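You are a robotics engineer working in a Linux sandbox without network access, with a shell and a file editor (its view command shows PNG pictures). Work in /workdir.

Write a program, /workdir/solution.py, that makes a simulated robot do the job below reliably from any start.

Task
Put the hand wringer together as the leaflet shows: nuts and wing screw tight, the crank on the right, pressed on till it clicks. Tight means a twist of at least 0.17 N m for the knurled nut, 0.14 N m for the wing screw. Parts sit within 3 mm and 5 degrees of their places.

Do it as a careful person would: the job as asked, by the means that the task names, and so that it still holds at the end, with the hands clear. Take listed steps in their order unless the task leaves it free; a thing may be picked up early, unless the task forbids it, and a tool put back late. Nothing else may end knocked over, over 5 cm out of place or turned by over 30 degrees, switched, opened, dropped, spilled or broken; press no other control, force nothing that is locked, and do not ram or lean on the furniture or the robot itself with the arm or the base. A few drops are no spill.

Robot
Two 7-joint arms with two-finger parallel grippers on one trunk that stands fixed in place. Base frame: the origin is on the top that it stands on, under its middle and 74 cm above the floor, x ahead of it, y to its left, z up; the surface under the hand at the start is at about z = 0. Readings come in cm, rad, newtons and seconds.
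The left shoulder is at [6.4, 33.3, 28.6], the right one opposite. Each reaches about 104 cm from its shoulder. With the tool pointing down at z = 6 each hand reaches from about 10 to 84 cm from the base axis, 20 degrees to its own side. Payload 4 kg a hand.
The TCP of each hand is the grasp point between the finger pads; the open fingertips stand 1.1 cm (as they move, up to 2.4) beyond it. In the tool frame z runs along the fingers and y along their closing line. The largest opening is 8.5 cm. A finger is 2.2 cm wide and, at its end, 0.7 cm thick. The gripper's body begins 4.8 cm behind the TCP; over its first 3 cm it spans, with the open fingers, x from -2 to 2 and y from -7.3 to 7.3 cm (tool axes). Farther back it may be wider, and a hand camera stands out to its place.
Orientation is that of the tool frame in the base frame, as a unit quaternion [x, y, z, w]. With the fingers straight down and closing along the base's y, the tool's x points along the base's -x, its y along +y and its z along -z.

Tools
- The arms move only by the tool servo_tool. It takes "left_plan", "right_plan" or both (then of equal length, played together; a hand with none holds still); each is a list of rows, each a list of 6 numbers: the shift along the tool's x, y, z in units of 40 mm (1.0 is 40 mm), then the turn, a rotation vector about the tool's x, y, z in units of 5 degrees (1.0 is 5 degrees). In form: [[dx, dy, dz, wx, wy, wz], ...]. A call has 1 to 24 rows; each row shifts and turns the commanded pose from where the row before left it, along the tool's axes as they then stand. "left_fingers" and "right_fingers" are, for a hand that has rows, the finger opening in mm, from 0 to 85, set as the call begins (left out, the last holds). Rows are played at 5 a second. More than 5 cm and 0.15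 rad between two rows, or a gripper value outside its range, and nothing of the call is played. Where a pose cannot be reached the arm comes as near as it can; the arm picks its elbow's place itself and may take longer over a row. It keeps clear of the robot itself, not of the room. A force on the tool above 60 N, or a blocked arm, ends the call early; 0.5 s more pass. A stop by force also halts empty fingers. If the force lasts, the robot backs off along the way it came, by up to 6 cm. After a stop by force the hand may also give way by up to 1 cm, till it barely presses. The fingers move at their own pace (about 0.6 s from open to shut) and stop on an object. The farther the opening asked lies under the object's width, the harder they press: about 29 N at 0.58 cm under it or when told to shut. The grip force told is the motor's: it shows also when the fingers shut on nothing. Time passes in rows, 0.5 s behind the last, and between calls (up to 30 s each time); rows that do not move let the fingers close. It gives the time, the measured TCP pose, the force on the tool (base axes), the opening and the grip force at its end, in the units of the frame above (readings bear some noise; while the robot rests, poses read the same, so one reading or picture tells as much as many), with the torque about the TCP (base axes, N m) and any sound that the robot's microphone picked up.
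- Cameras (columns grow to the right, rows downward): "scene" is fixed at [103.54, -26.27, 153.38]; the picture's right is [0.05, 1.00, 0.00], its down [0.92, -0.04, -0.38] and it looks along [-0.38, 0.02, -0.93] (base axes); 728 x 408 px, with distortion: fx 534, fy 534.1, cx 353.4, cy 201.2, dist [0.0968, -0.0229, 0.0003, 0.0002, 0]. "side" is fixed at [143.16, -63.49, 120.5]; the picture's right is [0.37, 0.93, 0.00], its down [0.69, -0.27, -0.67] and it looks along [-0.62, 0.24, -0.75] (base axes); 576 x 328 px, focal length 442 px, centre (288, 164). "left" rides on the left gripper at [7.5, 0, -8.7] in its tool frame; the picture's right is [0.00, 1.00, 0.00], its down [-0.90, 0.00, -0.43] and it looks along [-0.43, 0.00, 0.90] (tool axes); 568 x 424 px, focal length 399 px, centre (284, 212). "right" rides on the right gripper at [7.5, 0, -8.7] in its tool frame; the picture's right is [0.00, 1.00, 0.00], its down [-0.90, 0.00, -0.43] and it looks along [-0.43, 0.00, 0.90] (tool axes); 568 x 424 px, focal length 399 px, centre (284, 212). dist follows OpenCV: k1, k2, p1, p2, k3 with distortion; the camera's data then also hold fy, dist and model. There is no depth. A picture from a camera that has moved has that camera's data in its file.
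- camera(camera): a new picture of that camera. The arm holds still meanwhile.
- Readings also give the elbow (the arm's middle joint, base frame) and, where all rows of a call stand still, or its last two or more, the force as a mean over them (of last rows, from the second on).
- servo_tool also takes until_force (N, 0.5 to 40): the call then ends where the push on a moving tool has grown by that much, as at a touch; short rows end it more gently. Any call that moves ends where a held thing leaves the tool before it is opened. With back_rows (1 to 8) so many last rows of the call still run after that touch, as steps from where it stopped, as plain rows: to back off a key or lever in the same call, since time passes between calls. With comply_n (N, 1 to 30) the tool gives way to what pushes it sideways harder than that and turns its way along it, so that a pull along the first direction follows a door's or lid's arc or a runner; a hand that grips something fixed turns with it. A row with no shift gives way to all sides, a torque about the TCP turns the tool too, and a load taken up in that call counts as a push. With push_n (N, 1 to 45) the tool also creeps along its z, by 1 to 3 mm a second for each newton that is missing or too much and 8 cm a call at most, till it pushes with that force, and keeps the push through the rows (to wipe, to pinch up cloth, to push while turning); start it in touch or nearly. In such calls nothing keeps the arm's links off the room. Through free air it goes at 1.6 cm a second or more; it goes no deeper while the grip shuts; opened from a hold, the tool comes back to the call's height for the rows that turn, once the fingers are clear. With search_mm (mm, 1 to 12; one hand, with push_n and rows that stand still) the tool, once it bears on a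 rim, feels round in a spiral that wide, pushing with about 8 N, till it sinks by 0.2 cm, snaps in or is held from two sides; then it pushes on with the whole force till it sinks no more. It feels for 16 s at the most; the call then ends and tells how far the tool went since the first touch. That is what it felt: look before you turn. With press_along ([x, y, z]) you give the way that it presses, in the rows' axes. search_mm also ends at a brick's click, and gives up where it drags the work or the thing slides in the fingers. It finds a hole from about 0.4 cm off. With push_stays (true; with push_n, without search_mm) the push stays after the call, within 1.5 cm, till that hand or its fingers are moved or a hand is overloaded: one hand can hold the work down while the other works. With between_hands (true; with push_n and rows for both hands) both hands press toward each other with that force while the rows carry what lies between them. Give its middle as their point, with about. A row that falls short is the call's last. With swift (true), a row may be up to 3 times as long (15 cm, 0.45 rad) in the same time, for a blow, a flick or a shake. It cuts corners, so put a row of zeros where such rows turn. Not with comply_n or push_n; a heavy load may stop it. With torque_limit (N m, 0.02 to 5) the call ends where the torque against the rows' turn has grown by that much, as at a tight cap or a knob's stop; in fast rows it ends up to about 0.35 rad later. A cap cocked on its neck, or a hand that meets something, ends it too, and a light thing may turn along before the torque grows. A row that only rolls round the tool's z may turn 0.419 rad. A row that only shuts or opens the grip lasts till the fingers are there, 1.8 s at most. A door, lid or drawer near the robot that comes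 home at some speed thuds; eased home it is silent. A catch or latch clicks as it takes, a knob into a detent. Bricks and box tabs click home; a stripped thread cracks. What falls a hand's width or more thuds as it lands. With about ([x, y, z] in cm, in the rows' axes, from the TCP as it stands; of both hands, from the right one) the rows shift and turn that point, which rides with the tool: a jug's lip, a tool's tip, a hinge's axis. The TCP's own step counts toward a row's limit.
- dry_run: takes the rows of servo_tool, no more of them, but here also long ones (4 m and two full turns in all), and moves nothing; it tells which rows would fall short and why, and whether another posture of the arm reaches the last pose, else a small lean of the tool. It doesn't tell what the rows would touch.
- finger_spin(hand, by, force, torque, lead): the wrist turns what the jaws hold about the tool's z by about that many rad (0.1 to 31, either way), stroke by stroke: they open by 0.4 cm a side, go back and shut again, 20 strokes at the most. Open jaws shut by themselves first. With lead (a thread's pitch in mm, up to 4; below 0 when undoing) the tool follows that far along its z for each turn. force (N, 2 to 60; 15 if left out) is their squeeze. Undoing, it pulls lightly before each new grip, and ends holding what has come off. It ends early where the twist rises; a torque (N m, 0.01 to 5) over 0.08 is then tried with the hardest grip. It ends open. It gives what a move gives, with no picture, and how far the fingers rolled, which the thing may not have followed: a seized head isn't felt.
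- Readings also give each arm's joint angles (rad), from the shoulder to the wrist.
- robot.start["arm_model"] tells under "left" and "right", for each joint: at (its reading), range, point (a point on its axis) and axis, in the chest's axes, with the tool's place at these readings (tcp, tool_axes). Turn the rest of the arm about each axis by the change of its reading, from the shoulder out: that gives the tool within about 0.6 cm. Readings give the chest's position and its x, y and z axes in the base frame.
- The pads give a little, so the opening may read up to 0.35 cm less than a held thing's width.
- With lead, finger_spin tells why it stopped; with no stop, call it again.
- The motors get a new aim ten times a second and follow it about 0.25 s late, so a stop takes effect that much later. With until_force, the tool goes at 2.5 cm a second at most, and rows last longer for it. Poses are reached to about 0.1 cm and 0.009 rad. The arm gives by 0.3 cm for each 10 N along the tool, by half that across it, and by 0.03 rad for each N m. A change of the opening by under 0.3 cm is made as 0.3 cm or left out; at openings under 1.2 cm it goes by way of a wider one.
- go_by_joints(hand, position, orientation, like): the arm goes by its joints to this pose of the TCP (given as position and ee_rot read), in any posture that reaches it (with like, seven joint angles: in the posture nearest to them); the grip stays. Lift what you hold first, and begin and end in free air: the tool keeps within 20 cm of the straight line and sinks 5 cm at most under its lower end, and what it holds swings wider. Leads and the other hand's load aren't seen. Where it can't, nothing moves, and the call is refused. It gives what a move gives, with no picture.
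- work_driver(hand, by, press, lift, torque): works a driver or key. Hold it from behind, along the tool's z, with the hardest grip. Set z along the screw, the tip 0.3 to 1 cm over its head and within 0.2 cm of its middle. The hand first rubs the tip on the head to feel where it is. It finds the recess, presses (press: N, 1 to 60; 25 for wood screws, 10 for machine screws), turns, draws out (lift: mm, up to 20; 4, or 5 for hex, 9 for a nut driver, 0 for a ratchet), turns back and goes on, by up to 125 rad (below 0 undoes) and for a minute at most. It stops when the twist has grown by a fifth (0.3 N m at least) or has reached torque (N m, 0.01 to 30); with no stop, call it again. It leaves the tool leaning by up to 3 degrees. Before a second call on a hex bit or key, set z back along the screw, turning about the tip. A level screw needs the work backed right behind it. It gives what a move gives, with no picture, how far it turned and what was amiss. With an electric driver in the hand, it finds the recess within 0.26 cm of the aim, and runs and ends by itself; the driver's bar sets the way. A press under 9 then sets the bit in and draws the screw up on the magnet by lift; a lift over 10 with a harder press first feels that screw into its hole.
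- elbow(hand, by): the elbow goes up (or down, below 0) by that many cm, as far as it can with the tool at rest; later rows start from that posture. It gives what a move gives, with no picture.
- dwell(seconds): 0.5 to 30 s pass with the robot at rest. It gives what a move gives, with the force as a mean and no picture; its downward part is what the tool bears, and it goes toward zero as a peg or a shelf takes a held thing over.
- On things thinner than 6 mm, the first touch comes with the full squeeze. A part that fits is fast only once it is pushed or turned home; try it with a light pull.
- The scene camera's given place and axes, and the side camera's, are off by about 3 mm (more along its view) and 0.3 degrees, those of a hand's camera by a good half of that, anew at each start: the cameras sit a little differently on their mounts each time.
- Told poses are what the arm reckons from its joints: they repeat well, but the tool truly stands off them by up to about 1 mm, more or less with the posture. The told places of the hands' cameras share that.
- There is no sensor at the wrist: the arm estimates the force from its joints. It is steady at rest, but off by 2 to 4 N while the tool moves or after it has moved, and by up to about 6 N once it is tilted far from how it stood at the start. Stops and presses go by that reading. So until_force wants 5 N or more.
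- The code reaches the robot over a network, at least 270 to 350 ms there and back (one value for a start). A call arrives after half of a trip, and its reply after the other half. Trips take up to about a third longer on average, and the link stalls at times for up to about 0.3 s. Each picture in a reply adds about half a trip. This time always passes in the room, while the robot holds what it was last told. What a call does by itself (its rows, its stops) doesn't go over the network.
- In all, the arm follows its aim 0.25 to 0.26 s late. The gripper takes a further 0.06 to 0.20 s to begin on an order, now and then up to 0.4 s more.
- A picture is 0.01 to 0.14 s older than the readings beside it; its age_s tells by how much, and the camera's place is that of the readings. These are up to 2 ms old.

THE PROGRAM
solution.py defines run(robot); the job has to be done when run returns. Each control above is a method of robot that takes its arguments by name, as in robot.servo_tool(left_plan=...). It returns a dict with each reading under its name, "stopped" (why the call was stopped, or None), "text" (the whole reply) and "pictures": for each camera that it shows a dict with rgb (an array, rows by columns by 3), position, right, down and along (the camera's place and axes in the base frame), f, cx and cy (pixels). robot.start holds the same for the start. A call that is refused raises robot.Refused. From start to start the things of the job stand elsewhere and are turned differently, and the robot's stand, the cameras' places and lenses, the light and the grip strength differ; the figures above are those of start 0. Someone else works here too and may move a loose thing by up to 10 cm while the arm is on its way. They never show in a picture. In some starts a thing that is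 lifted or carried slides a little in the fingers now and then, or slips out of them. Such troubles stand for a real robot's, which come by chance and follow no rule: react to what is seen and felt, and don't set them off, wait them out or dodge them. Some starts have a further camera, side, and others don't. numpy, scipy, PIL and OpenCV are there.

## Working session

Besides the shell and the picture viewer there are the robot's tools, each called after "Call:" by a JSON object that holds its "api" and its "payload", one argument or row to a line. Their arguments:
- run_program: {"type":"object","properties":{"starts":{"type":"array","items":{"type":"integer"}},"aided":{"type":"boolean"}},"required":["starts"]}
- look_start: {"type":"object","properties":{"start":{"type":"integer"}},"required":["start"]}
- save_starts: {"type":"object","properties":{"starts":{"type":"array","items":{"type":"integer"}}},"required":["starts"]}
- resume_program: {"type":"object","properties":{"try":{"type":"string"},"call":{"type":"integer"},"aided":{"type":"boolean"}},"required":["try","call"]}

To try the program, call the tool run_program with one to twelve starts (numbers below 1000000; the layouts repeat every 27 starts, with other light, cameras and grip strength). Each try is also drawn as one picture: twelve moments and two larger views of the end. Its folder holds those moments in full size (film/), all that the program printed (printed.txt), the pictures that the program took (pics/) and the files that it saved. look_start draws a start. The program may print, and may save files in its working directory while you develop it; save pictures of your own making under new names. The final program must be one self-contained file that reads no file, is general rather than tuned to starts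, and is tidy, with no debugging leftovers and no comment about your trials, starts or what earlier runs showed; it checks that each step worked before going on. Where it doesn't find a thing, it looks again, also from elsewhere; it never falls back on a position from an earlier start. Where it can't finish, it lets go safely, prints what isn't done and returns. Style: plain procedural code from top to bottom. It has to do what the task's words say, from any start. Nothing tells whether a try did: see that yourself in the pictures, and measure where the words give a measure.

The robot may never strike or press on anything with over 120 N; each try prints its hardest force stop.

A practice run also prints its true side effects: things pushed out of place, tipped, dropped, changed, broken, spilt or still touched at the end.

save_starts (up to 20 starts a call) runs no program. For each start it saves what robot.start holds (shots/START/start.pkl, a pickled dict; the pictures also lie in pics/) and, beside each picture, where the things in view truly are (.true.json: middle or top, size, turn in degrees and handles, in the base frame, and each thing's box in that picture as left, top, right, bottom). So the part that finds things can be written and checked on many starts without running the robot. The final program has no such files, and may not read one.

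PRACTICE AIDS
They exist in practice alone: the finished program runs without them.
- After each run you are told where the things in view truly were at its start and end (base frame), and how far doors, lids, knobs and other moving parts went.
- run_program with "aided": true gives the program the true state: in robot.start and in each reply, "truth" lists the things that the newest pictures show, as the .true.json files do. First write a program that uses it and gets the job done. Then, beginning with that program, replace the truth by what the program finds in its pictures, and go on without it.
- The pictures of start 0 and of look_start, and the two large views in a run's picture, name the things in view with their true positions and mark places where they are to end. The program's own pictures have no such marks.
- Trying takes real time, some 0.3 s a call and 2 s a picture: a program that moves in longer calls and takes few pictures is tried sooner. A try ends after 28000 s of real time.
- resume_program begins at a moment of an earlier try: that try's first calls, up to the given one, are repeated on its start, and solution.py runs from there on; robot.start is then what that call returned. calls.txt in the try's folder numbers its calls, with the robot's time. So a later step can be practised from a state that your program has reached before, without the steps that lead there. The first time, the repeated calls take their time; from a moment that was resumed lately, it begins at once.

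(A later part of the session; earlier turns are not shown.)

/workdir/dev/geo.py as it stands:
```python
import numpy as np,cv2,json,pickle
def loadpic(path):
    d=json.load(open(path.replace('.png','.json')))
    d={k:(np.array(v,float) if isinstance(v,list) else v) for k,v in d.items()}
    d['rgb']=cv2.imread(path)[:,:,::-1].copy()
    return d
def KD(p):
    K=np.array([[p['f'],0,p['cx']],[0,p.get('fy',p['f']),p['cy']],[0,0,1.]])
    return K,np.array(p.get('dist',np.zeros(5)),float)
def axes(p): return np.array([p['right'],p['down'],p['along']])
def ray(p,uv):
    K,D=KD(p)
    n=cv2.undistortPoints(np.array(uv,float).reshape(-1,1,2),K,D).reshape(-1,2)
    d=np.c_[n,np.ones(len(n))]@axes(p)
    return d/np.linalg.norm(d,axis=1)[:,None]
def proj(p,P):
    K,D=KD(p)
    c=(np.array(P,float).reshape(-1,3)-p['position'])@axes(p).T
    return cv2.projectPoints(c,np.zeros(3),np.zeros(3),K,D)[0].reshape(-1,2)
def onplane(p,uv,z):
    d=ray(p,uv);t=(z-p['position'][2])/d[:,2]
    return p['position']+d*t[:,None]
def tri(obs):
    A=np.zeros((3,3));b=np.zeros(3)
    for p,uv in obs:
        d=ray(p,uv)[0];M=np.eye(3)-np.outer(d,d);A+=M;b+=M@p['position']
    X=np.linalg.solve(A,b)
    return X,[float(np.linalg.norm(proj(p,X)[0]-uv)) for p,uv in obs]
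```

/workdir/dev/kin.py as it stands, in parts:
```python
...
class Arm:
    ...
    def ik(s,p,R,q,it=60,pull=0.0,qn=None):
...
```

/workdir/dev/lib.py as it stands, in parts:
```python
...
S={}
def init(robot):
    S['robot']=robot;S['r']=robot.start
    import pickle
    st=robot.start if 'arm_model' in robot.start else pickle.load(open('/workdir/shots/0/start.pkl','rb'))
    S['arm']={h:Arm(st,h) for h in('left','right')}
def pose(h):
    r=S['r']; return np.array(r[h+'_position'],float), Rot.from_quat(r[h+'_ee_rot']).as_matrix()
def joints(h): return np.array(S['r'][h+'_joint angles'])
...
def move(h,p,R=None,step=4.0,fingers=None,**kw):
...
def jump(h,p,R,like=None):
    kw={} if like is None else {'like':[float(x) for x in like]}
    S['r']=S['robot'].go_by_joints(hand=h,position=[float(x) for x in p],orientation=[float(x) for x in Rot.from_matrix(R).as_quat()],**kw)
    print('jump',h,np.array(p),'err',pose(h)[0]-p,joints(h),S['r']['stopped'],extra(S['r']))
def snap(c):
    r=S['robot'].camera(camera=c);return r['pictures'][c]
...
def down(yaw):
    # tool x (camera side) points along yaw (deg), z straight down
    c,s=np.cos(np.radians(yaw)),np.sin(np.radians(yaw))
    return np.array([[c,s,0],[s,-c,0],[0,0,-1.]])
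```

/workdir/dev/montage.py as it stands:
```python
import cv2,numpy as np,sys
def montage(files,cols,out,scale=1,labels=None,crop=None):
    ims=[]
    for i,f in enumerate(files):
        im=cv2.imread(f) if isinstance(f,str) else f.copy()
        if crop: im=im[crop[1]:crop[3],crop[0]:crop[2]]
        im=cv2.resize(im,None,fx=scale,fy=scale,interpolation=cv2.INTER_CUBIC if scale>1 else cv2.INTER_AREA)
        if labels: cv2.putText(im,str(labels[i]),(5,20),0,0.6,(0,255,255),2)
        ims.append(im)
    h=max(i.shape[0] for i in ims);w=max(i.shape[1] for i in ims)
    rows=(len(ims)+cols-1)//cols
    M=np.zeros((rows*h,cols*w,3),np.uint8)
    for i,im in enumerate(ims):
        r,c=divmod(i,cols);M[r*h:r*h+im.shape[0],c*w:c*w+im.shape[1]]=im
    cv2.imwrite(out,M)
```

View /workdir/v/a.png

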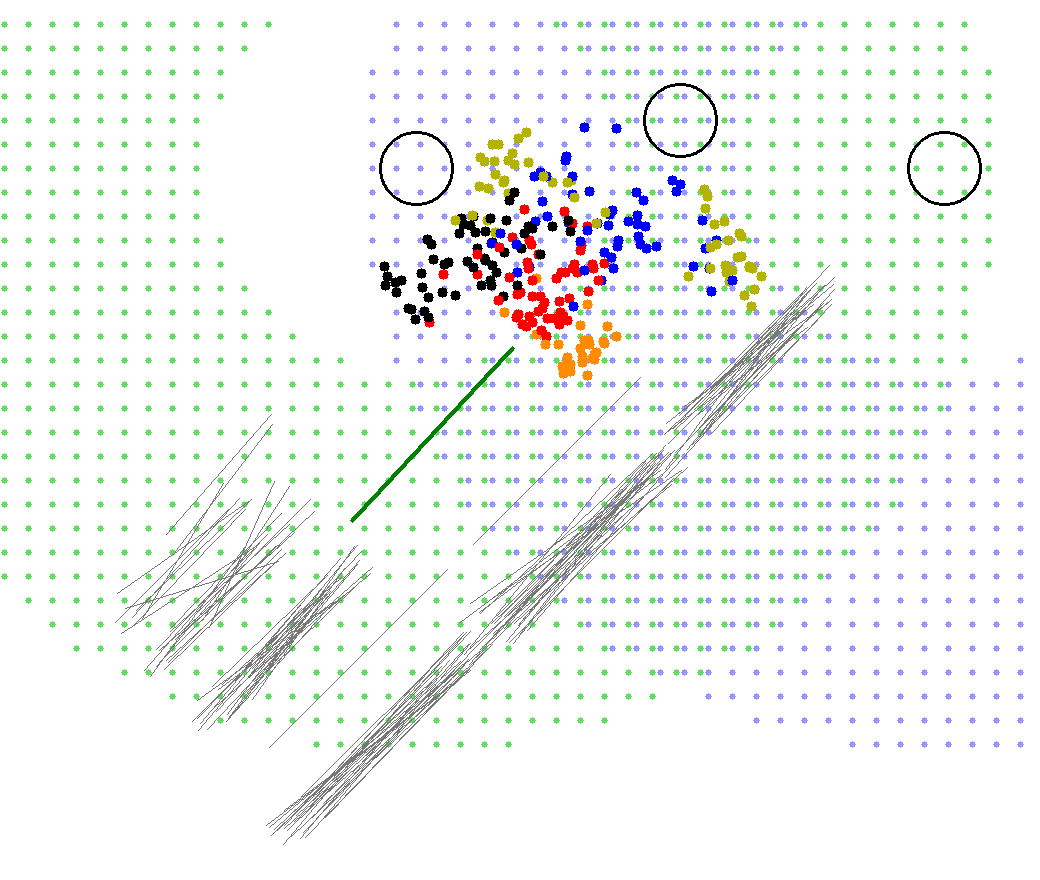

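```bash
cd /workdir; cat > solution.py <<'E'
import sys; sys.path.insert(0,'/workdir/dev')
from lib import *
def via(h,p,R,z):
    p0,R0=pose(h)
    if p0[2]<z-.5: move(h,[p0[0],p0[1],z])
    top=np.array([p[0],p[1],max(p[2],z)])
    b=np.array([p[0]-6,p[1]-(33 if h=='left' else -33)]);az=np.arctan2(b[1],b[0])
    q,ok=S['arm'][h].ik(top,R,joints(h),100)
    if not ok or abs(q[6]-joints(h)[6])>2.8:
        for q7 in (0,2,-2):
            q,ok=S['arm'][h].ik(top,R,[-az if h=='left' else az,.5,0,1.5,0,1.1,q7],100)
            if ok: break
        if not ok: print('NO IK',p);return
        move(h,[p0[0],p0[1],max(p0[2],z+3)])
        try: jump(h,top+[0,0,3],R,q)
        except Exception as e: print(e);return
    move(h,top,R)
    if p[2]<z: move(h,p,R)
    snap(h)
def run(robot):
    sys.stdout=open('log.txt','w')
    init(robot)
    jump('right',[45,-50,40],down(0),[-.4,.2,0,1.4,0,1.5,0])
    for p,yaw in [((24,2,16),180),((26,2,5),180),((26,-3,5),225),((26,-3,5),290),((26,-3,5),20),((14,-8,14),330),((14,-7,8),300),((12,-8,8),20),((15,-14,12),330),((15,-17,8),270),((16,-20,10),200),((25,-10,7),30),((28,-22,27),270),((28,-22,27),0)]:
        via('left',p,down(yaw),14 if p[2]<20 else 27)
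    move('left',[25,-10,35]);move('left',[30,25,35])
    snap('scene')
    for p,yaw in [((40,-31,26),45),((40,-31,26),-45),((40,-31,26),-100),((50,-40,25),-45),((50,-40,25),45),((30,-22,25),45),((46,-24,12),45),((57,-33,8),45),((40,-10,8),0),((50,-18,14),45),((57,-16,5),45),((72,-40,12),0),((62,-52,12),-45)]:
        via('right',p,down(yaw),27)
    sys.stdout.flush()
E
```

```text
(no output)
```

Call:
{"api": "run_program", "payload": {
  "starts": [0]
}}

```text
start 0: the program ran to its end; ended at 163 s after 105 calls; force stops 0; side effects: none; picture: runs/005_start0/film.png
truly, at the start (base frame, cm): drip pan middle [29.6, 10.6, 0.8], turned 131.0 degrees; bearing block middle [22.1, -22.1, 2.8], turned 104.0 degrees; bearing block middle [17.7, -26.6, 2.8], turned 131.0 degrees; long roller middle [67.3, -40.2, 2.2], turned -135.0 degrees; short roller middle [42.6, -15.4, 2.2], turned -135.0 degrees; pressure block middle [25.1, -14.1, 1.5], turned 134.0 degrees; pressure block middle [11.4, -14.4, 1.5], turned 150.0 degrees; coil spring middle [18.4, -18.8, 1.1], turned 100.0 degrees; coil spring middle [6.5, -17.4, 1.1], turned 159.0 degrees; pressure bar middle [56.9, -15.7, 0.8], turned 131.0 degrees; thrust pad middle [31.7, -14.6, 0.5], turned 167.0 degrees; top bar middle [79.4, -40.2, 1.0], turned 140.0 degrees; feed board middle [67.7, -50.0, 0.6], turned 138.0 degrees; feed board middle [61.5, -60.3, 0.6], turned 144.0 degrees; knurled nut middle [14.1, -23.1, 0.8], turned 156.0 degrees; knurled nut middle [19.1, 5.8, 0.8], turned 148.0 degrees
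truly, at the end (base frame, cm): drip pan middle [29.6, 10.6, 0.8], turned 131.0 degrees; bearing block middle [22.1, -22.1, 2.8], turned 104.0 degrees; bearing block middle [17.7, -26.6, 2.8], turned 131.0 degrees; long roller middle [67.3, -40.2, 2.2], turned -135.0 degrees; short roller middle [42.6, -15.4, 2.2], turned -135.0 degrees; pressure block middle [25.1, -14.1, 1.5], turned 134.0 degrees; pressure block middle [11.4, -14.4, 1.5], turned 150.0 degrees; coil spring middle [18.4, -18.8, 1.1], turned 100.0 degrees; coil spring middle [6.5, -17.4, 1.1], turned 159.0 degrees; pressure bar middle [56.9, -15.7, 0.8], turned 131.0 degrees; thrust pad middle [31.7, -14.6, 0.5], turned 167.0 degrees; top bar middle [79.4, -40.2, 1.0], turned 140.0 degrees; feed board middle [67.7, -50.0, 0.6], turned 138.0 degrees; feed board middle [61.5, -60.3, 0.6], turned 144.0 degrees; knurled nut middle [14.1, -23.1, 0.8], turned 156.0 degrees; knurled nut middle [19.1, 5.8, 0.8], turned 148.0 degrees
```

```bash
cd /workdir; grep -v "^move.*None [a-z]* joints allow" runs/005_start0/log.txt | cut -c1-260 | head -20; python3 - <<'E'
import sys; sys.path.insert(0,'/workdir/dev')
from montage import *
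import glob,os
fs=sorted(glob.glob('runs/005_start0/pics/*_left.png'))[1:]
montage(fs,4,'v/a.png',0.85,[os.path.basename(f) for f in fs])
fs=sorted(glob.glob('runs/005_start0/pics/*_right.png'))[1:]
montage(fs,4,'v/b.png',0.85,[os.path.basename(f) for f in fs])
E
```

```text
jump right [ 45 -50  40] err [-0.04 -0.02  0.02] [-0.59  0.28 -0.26  1.24  0.07  1.63  0.34] None 
jump left [ 25 -10  17] err [-0.03 -0.02  0.01] [ 1.37  0.52  0.33  1.65 -0.19  1.   -1.5 ] None 
```

View /workdir/v/a.png

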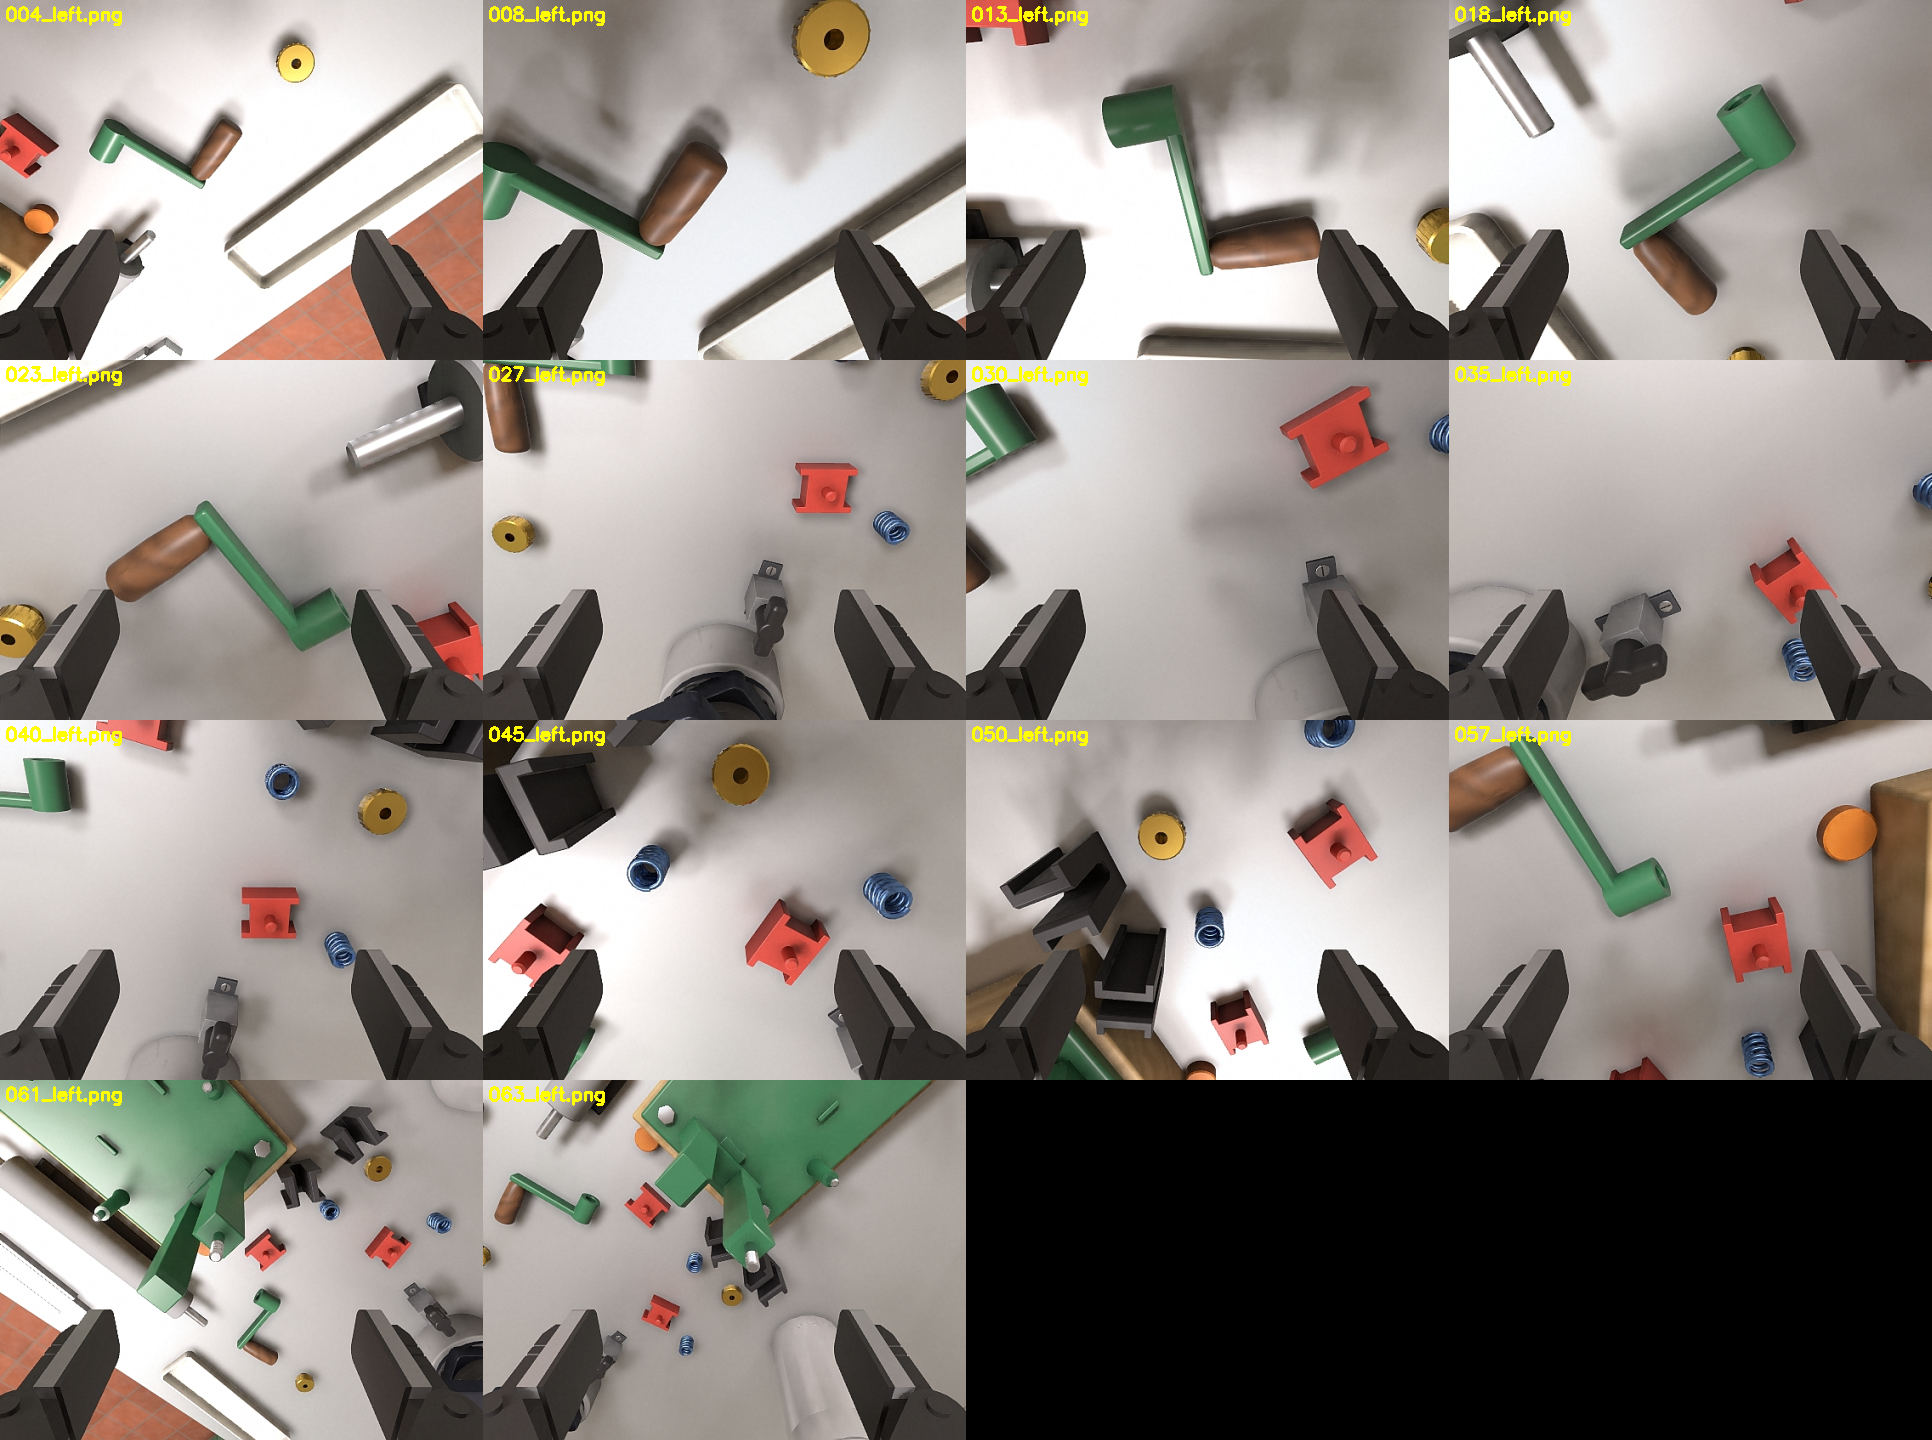

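View /workdir/v/b.png

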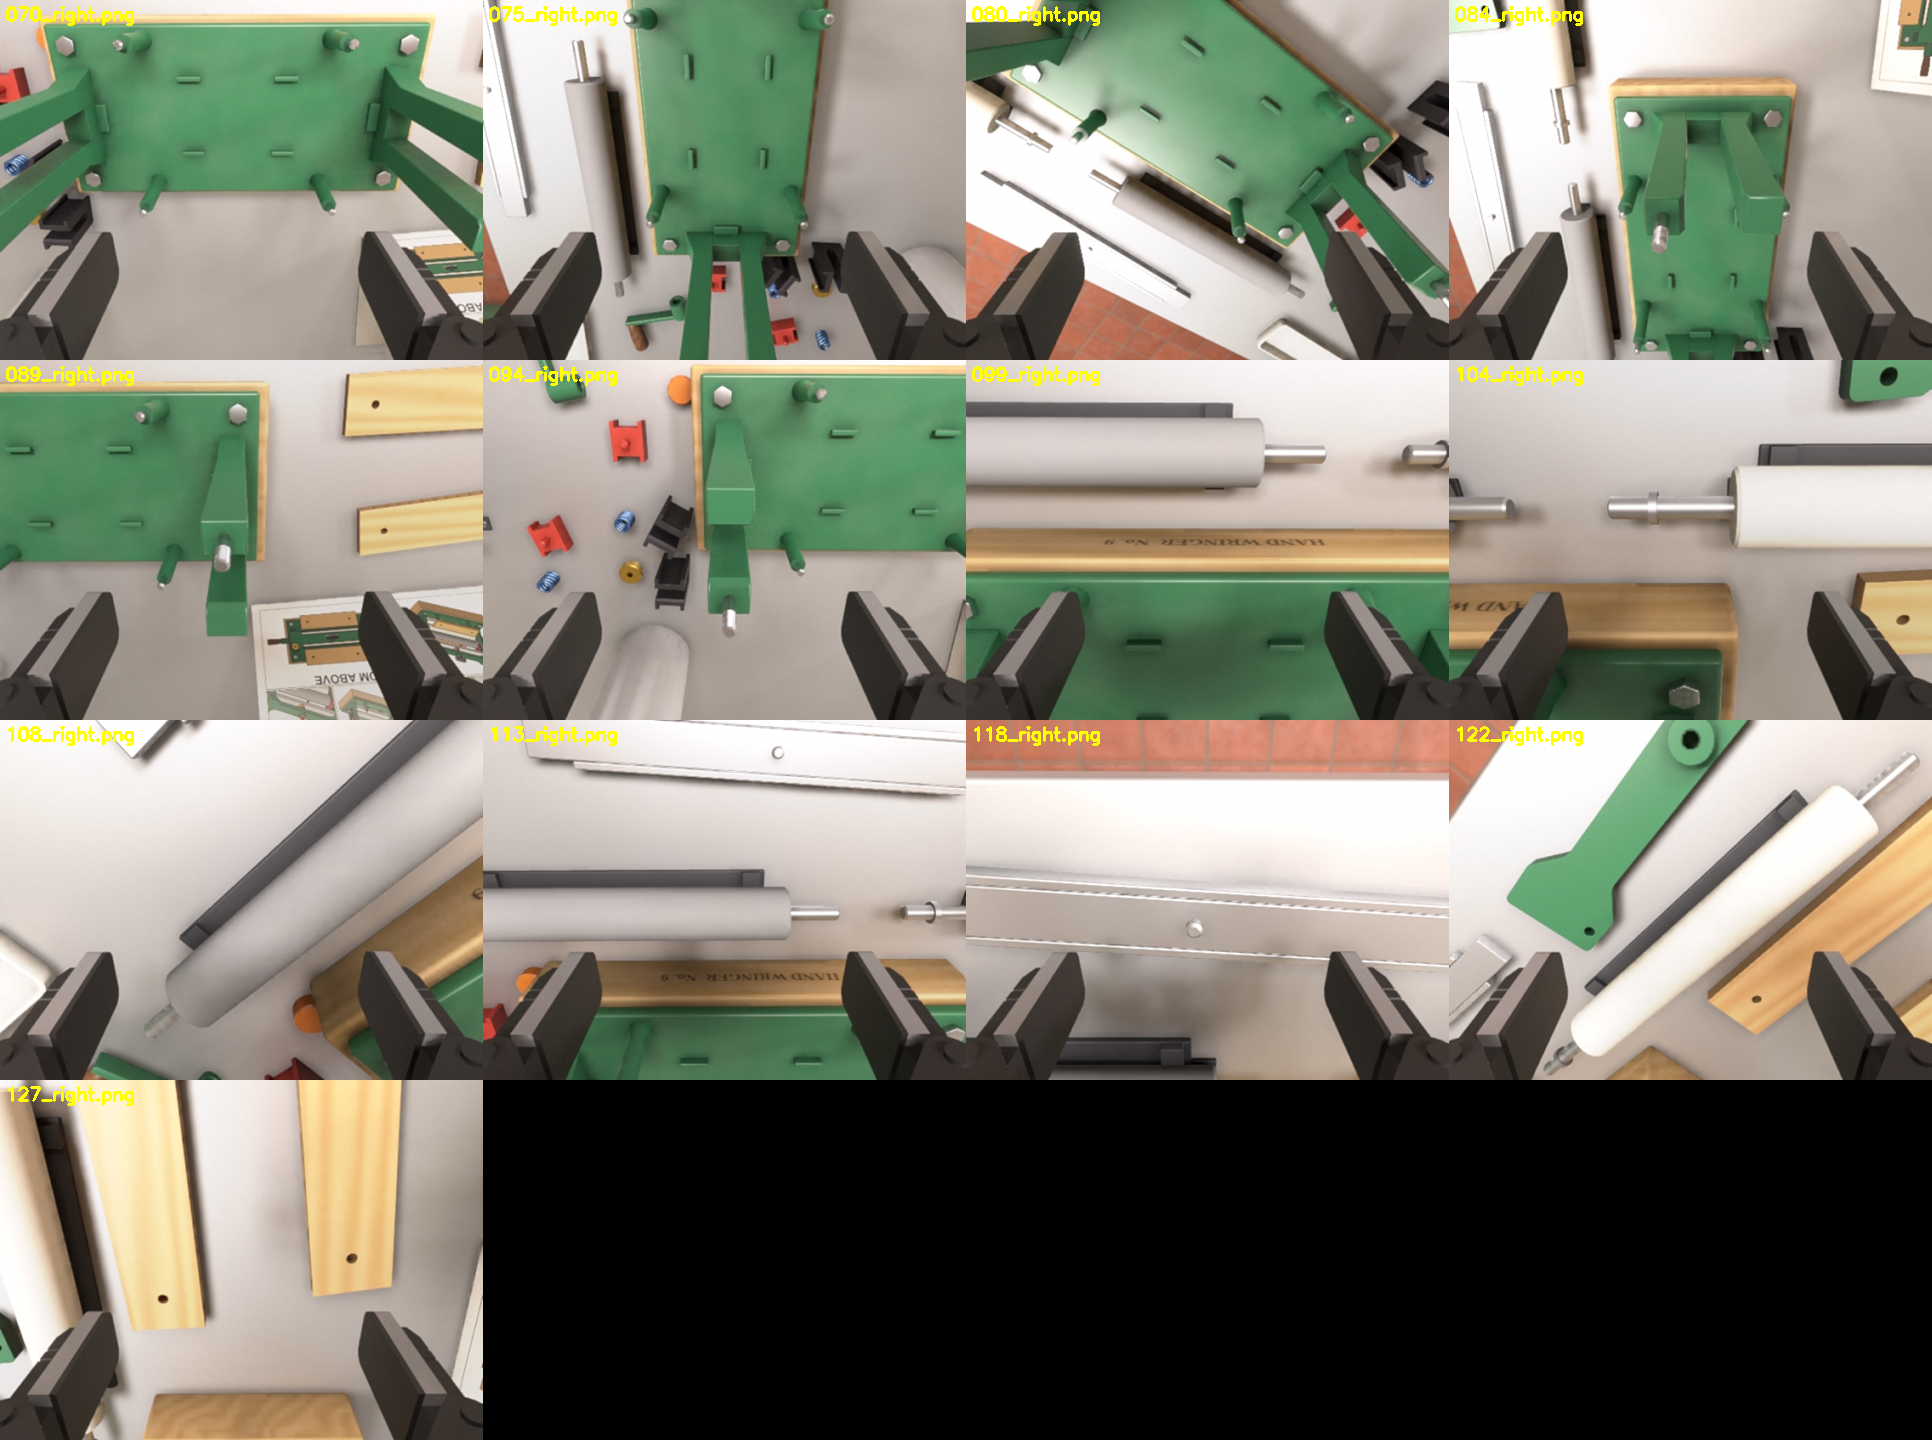

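```bash
cd /workdir; python3 - <<'E'
import sys; sys.path.insert(0,'/workdir/dev')
from montage import *
d='runs/005_start0/pics/'
montage([d+x for x in['070_right.png','084_right.png','089_right.png','094_right.png']],2,'v/a.png',1.75)
E
```

```text
(no output)
```

View /workdir/v/a.png

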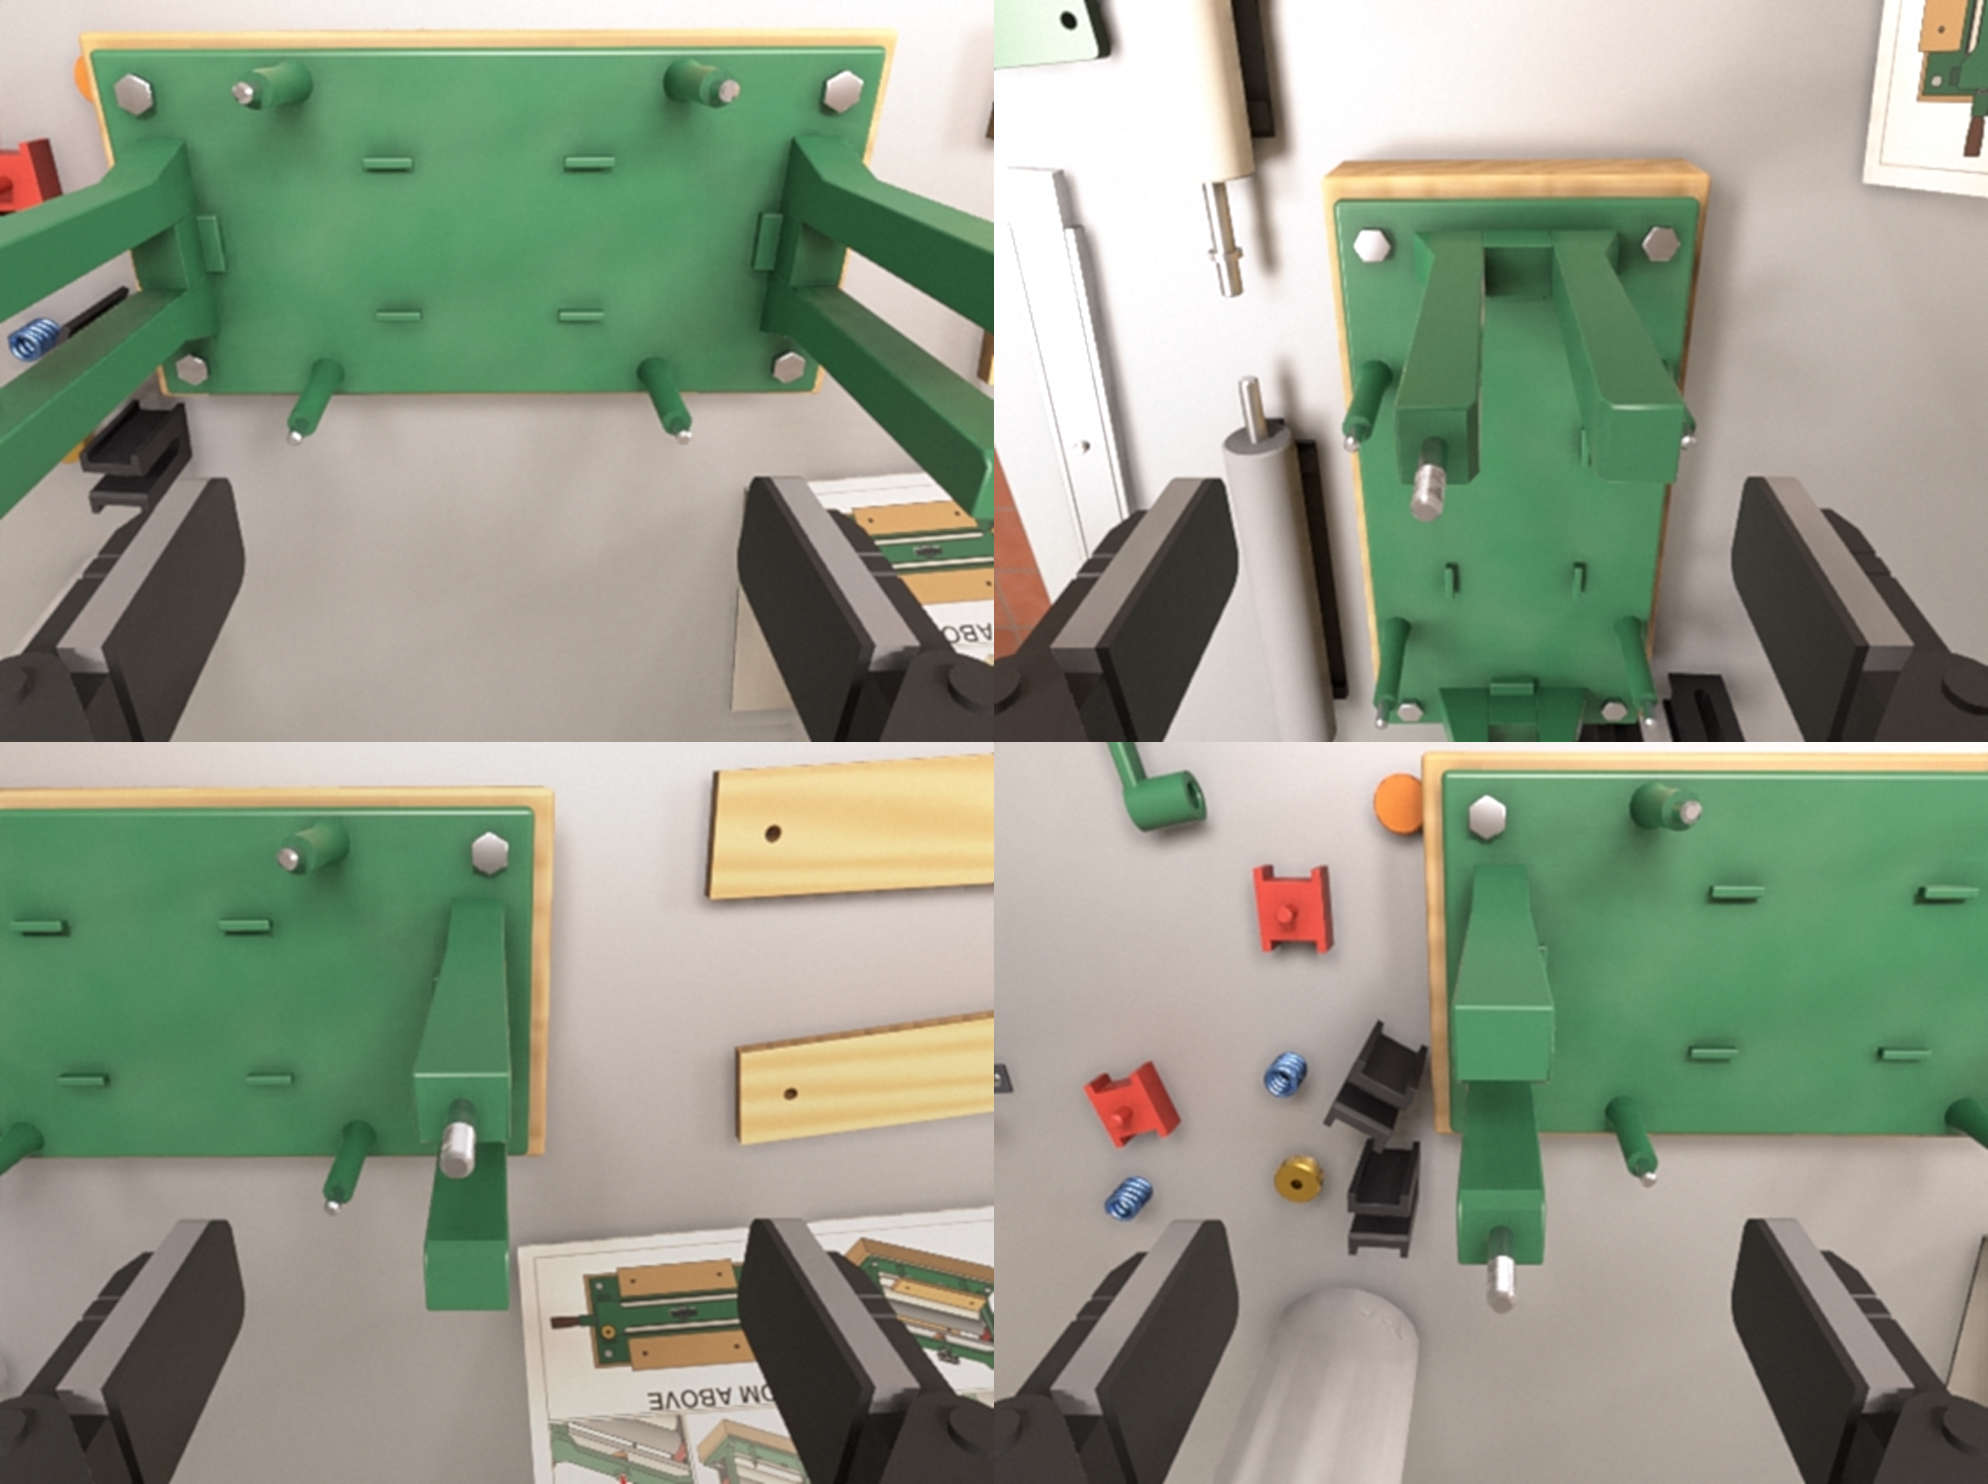

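```bash
cd /workdir; python3 - <<'E'
import sys; sys.path.insert(0,'/workdir/dev')
from geo import *
np.set_printoptions(precision=2,suppress=True)
d='runs/005_start0/pics/'
P=[loadpic(d+x) for x in['070_right.png','084_right.png','089_right.png','094_right.png']]
def T(*pts):
    obs=[]
    for x,y in pts:
        i=(x>=994)+2*(y>=742);obs.append((P[i],(np.array([x%994,y%742])+.5)/1.75-.5))
    return tri(obs)
pts={'boltFL':[(842,92),(1371,245),(490,853)],'boltBL':[(789,367),(1661,244)],'boltFR':[(134,94),(1410,712),(1487,817)],'boltBR':[(191,370),(1613,711)],
'pinFL':[(729,91),(1351,444),(287,859)],'pinBL':[(684,437),(1689,441),(331,1208)],'pinFR':[(241,92),(1381,723),(1691,811)],'pinBR':[(295,438),(1649,723),(1649,1178)],
'studL':[(1426,507),(457,1163)],'postFL_outerfront':[(1396,407),(509,1075)],'postFL_innerfront':[(1401,485),(415,1075)],'postBL_ob':[(1680,404),(508,1308)],'postBL_ib':[(1675,481),(426,1308)],'postBL_oinner':[(1609,404),(506,1241)],
'plateFL':[(881,48),(1335,200),(533,809)],'woodFL':[(897,34),(1325,179),(554,791)],'lugFL':[(590,161),(245,925)],'lugBL':[(581,315),(269,1078)],'lugFR':[(388,162),(1451,578),(39,927),(1738,891)],'lugBR':[(399,315),(1579,578),(84,1080),(1714,1052)],
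'pillarFLtop':[(717,92),(1358,427),(299,855)],'pillarFLfoot':[(690,81),(1372,380),(321,843)],'footFL':[(866,137),(1414,233),(502,900)],'lugR':[(208,243),(1513,687)]}
X={k:T(*v) for k,v in pts.items()}
c=np.mean([X[k][0] for k in('boltFL','boltBL','boltFR','boltBR')],0);c[2]=0
u=X['boltFR'][0]+X['boltBR'][0]-X['boltFL'][0]-X['boltBL'][0];a=np.arctan2(u[1],u[0]);print(c,np.degrees(a))
R=np.array([[np.cos(a),np.sin(a),0],[-np.sin(a),np.cos(a),0],[0,0,1]])
for k,(x,e) in X.items(): print(k,R@(x-c),np.array(e))
E
```

```text
[ 39.53 -31.01   0.  ] 135.1206446604042
boltFL [-13.65  -5.89   5.77] [0.75 1.76 2.3 ]
boltBL [-13.73   5.89   5.73] [0.05 0.04]
boltFR [13.58 -5.9   5.81] [1.46 0.64 0.98]
boltBR [13.8   5.9   5.63] [1.06 0.92]
pinFL [-7.56 -6.28 11.34] [0.85 1.84 2.92]
pinBL [-7.55  6.32 11.25] [1.1  1.98 2.88]
pinFR [ 7.51 -6.32 11.31] [2.35 1.07 1.61]
pinBR [ 7.48  6.17 11.36] [1.21 0.65 0.69]
studL [-13.04  -2.25  22.67] [2.25 2.35]
postFL_outerfront [-14.03  -3.03  20.42] [2.22 2.32]
postFL_innerfront [-12.09  -3.06  20.5 ] [1.41 1.54]
postBL_ob [-14.03   3.12  20.39] [2.72 2.36]
postBL_ib [-11.99   3.23  20.28] [1.83 1.64]
postBL_oinner [-13.91   1.58  19.93] [0.61 0.62]
plateFL [-15.28  -7.39   4.8 ] [0.66 1.76 2.37]
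woodFL [-16.07  -7.91   4.21] [0.9  0.95 1.79]
lugFL [-4.03 -3.37  6.26] [0.39 0.39]
lugBL [-3.99  3.11  6.19] [0.25 0.29]
lugFR [ 3.97 -3.28  5.79] [1.15 2.68 3.63 1.82]
lugBR [3.97 3.29 5.77] [0.86 2.26 2.9  1.49]
pillarFLtop [-7.58 -6.23 10.05] [1.26 1.61 2.42]
pillarFLfoot [-7.58 -6.3   6.14] [1.51 2.9  4.79]
footFL [-14.3   -4.23   6.72] [3.83 3.68 5.54]
lugR [12.06  0.07  5.37] [0.29 0.22]
```

```bash
cd /workdir; python3 - <<'E'
import sys; sys.path.insert(0,'/workdir/dev')
from montage import *
d='runs/005_start0/pics/'
def c(f,x,y,w=200,h=170,s=3): 
    im=cv2.imread(d+f);x=max(0,min(568-w,x-w//2));y=max(0,min(424-h,y-h//2));return cv2.resize(im[y:y+h,x:x+w],None,fx=s,fy=s,interpolation=cv2.INTER_CUBIC)
montage([c('050_left.png',115,200),c('050_left.png',190,305),c('045_left.png',90,90),c('030_left.png',435,90),c('057_left.png',360,260),c('035_left.png',215,335),c('018_left.png',350,150),c('027_left.png',335,295),c('104_right.png',250,170)],3,'v/a.png',1)
E
```

```text
(no output)
```

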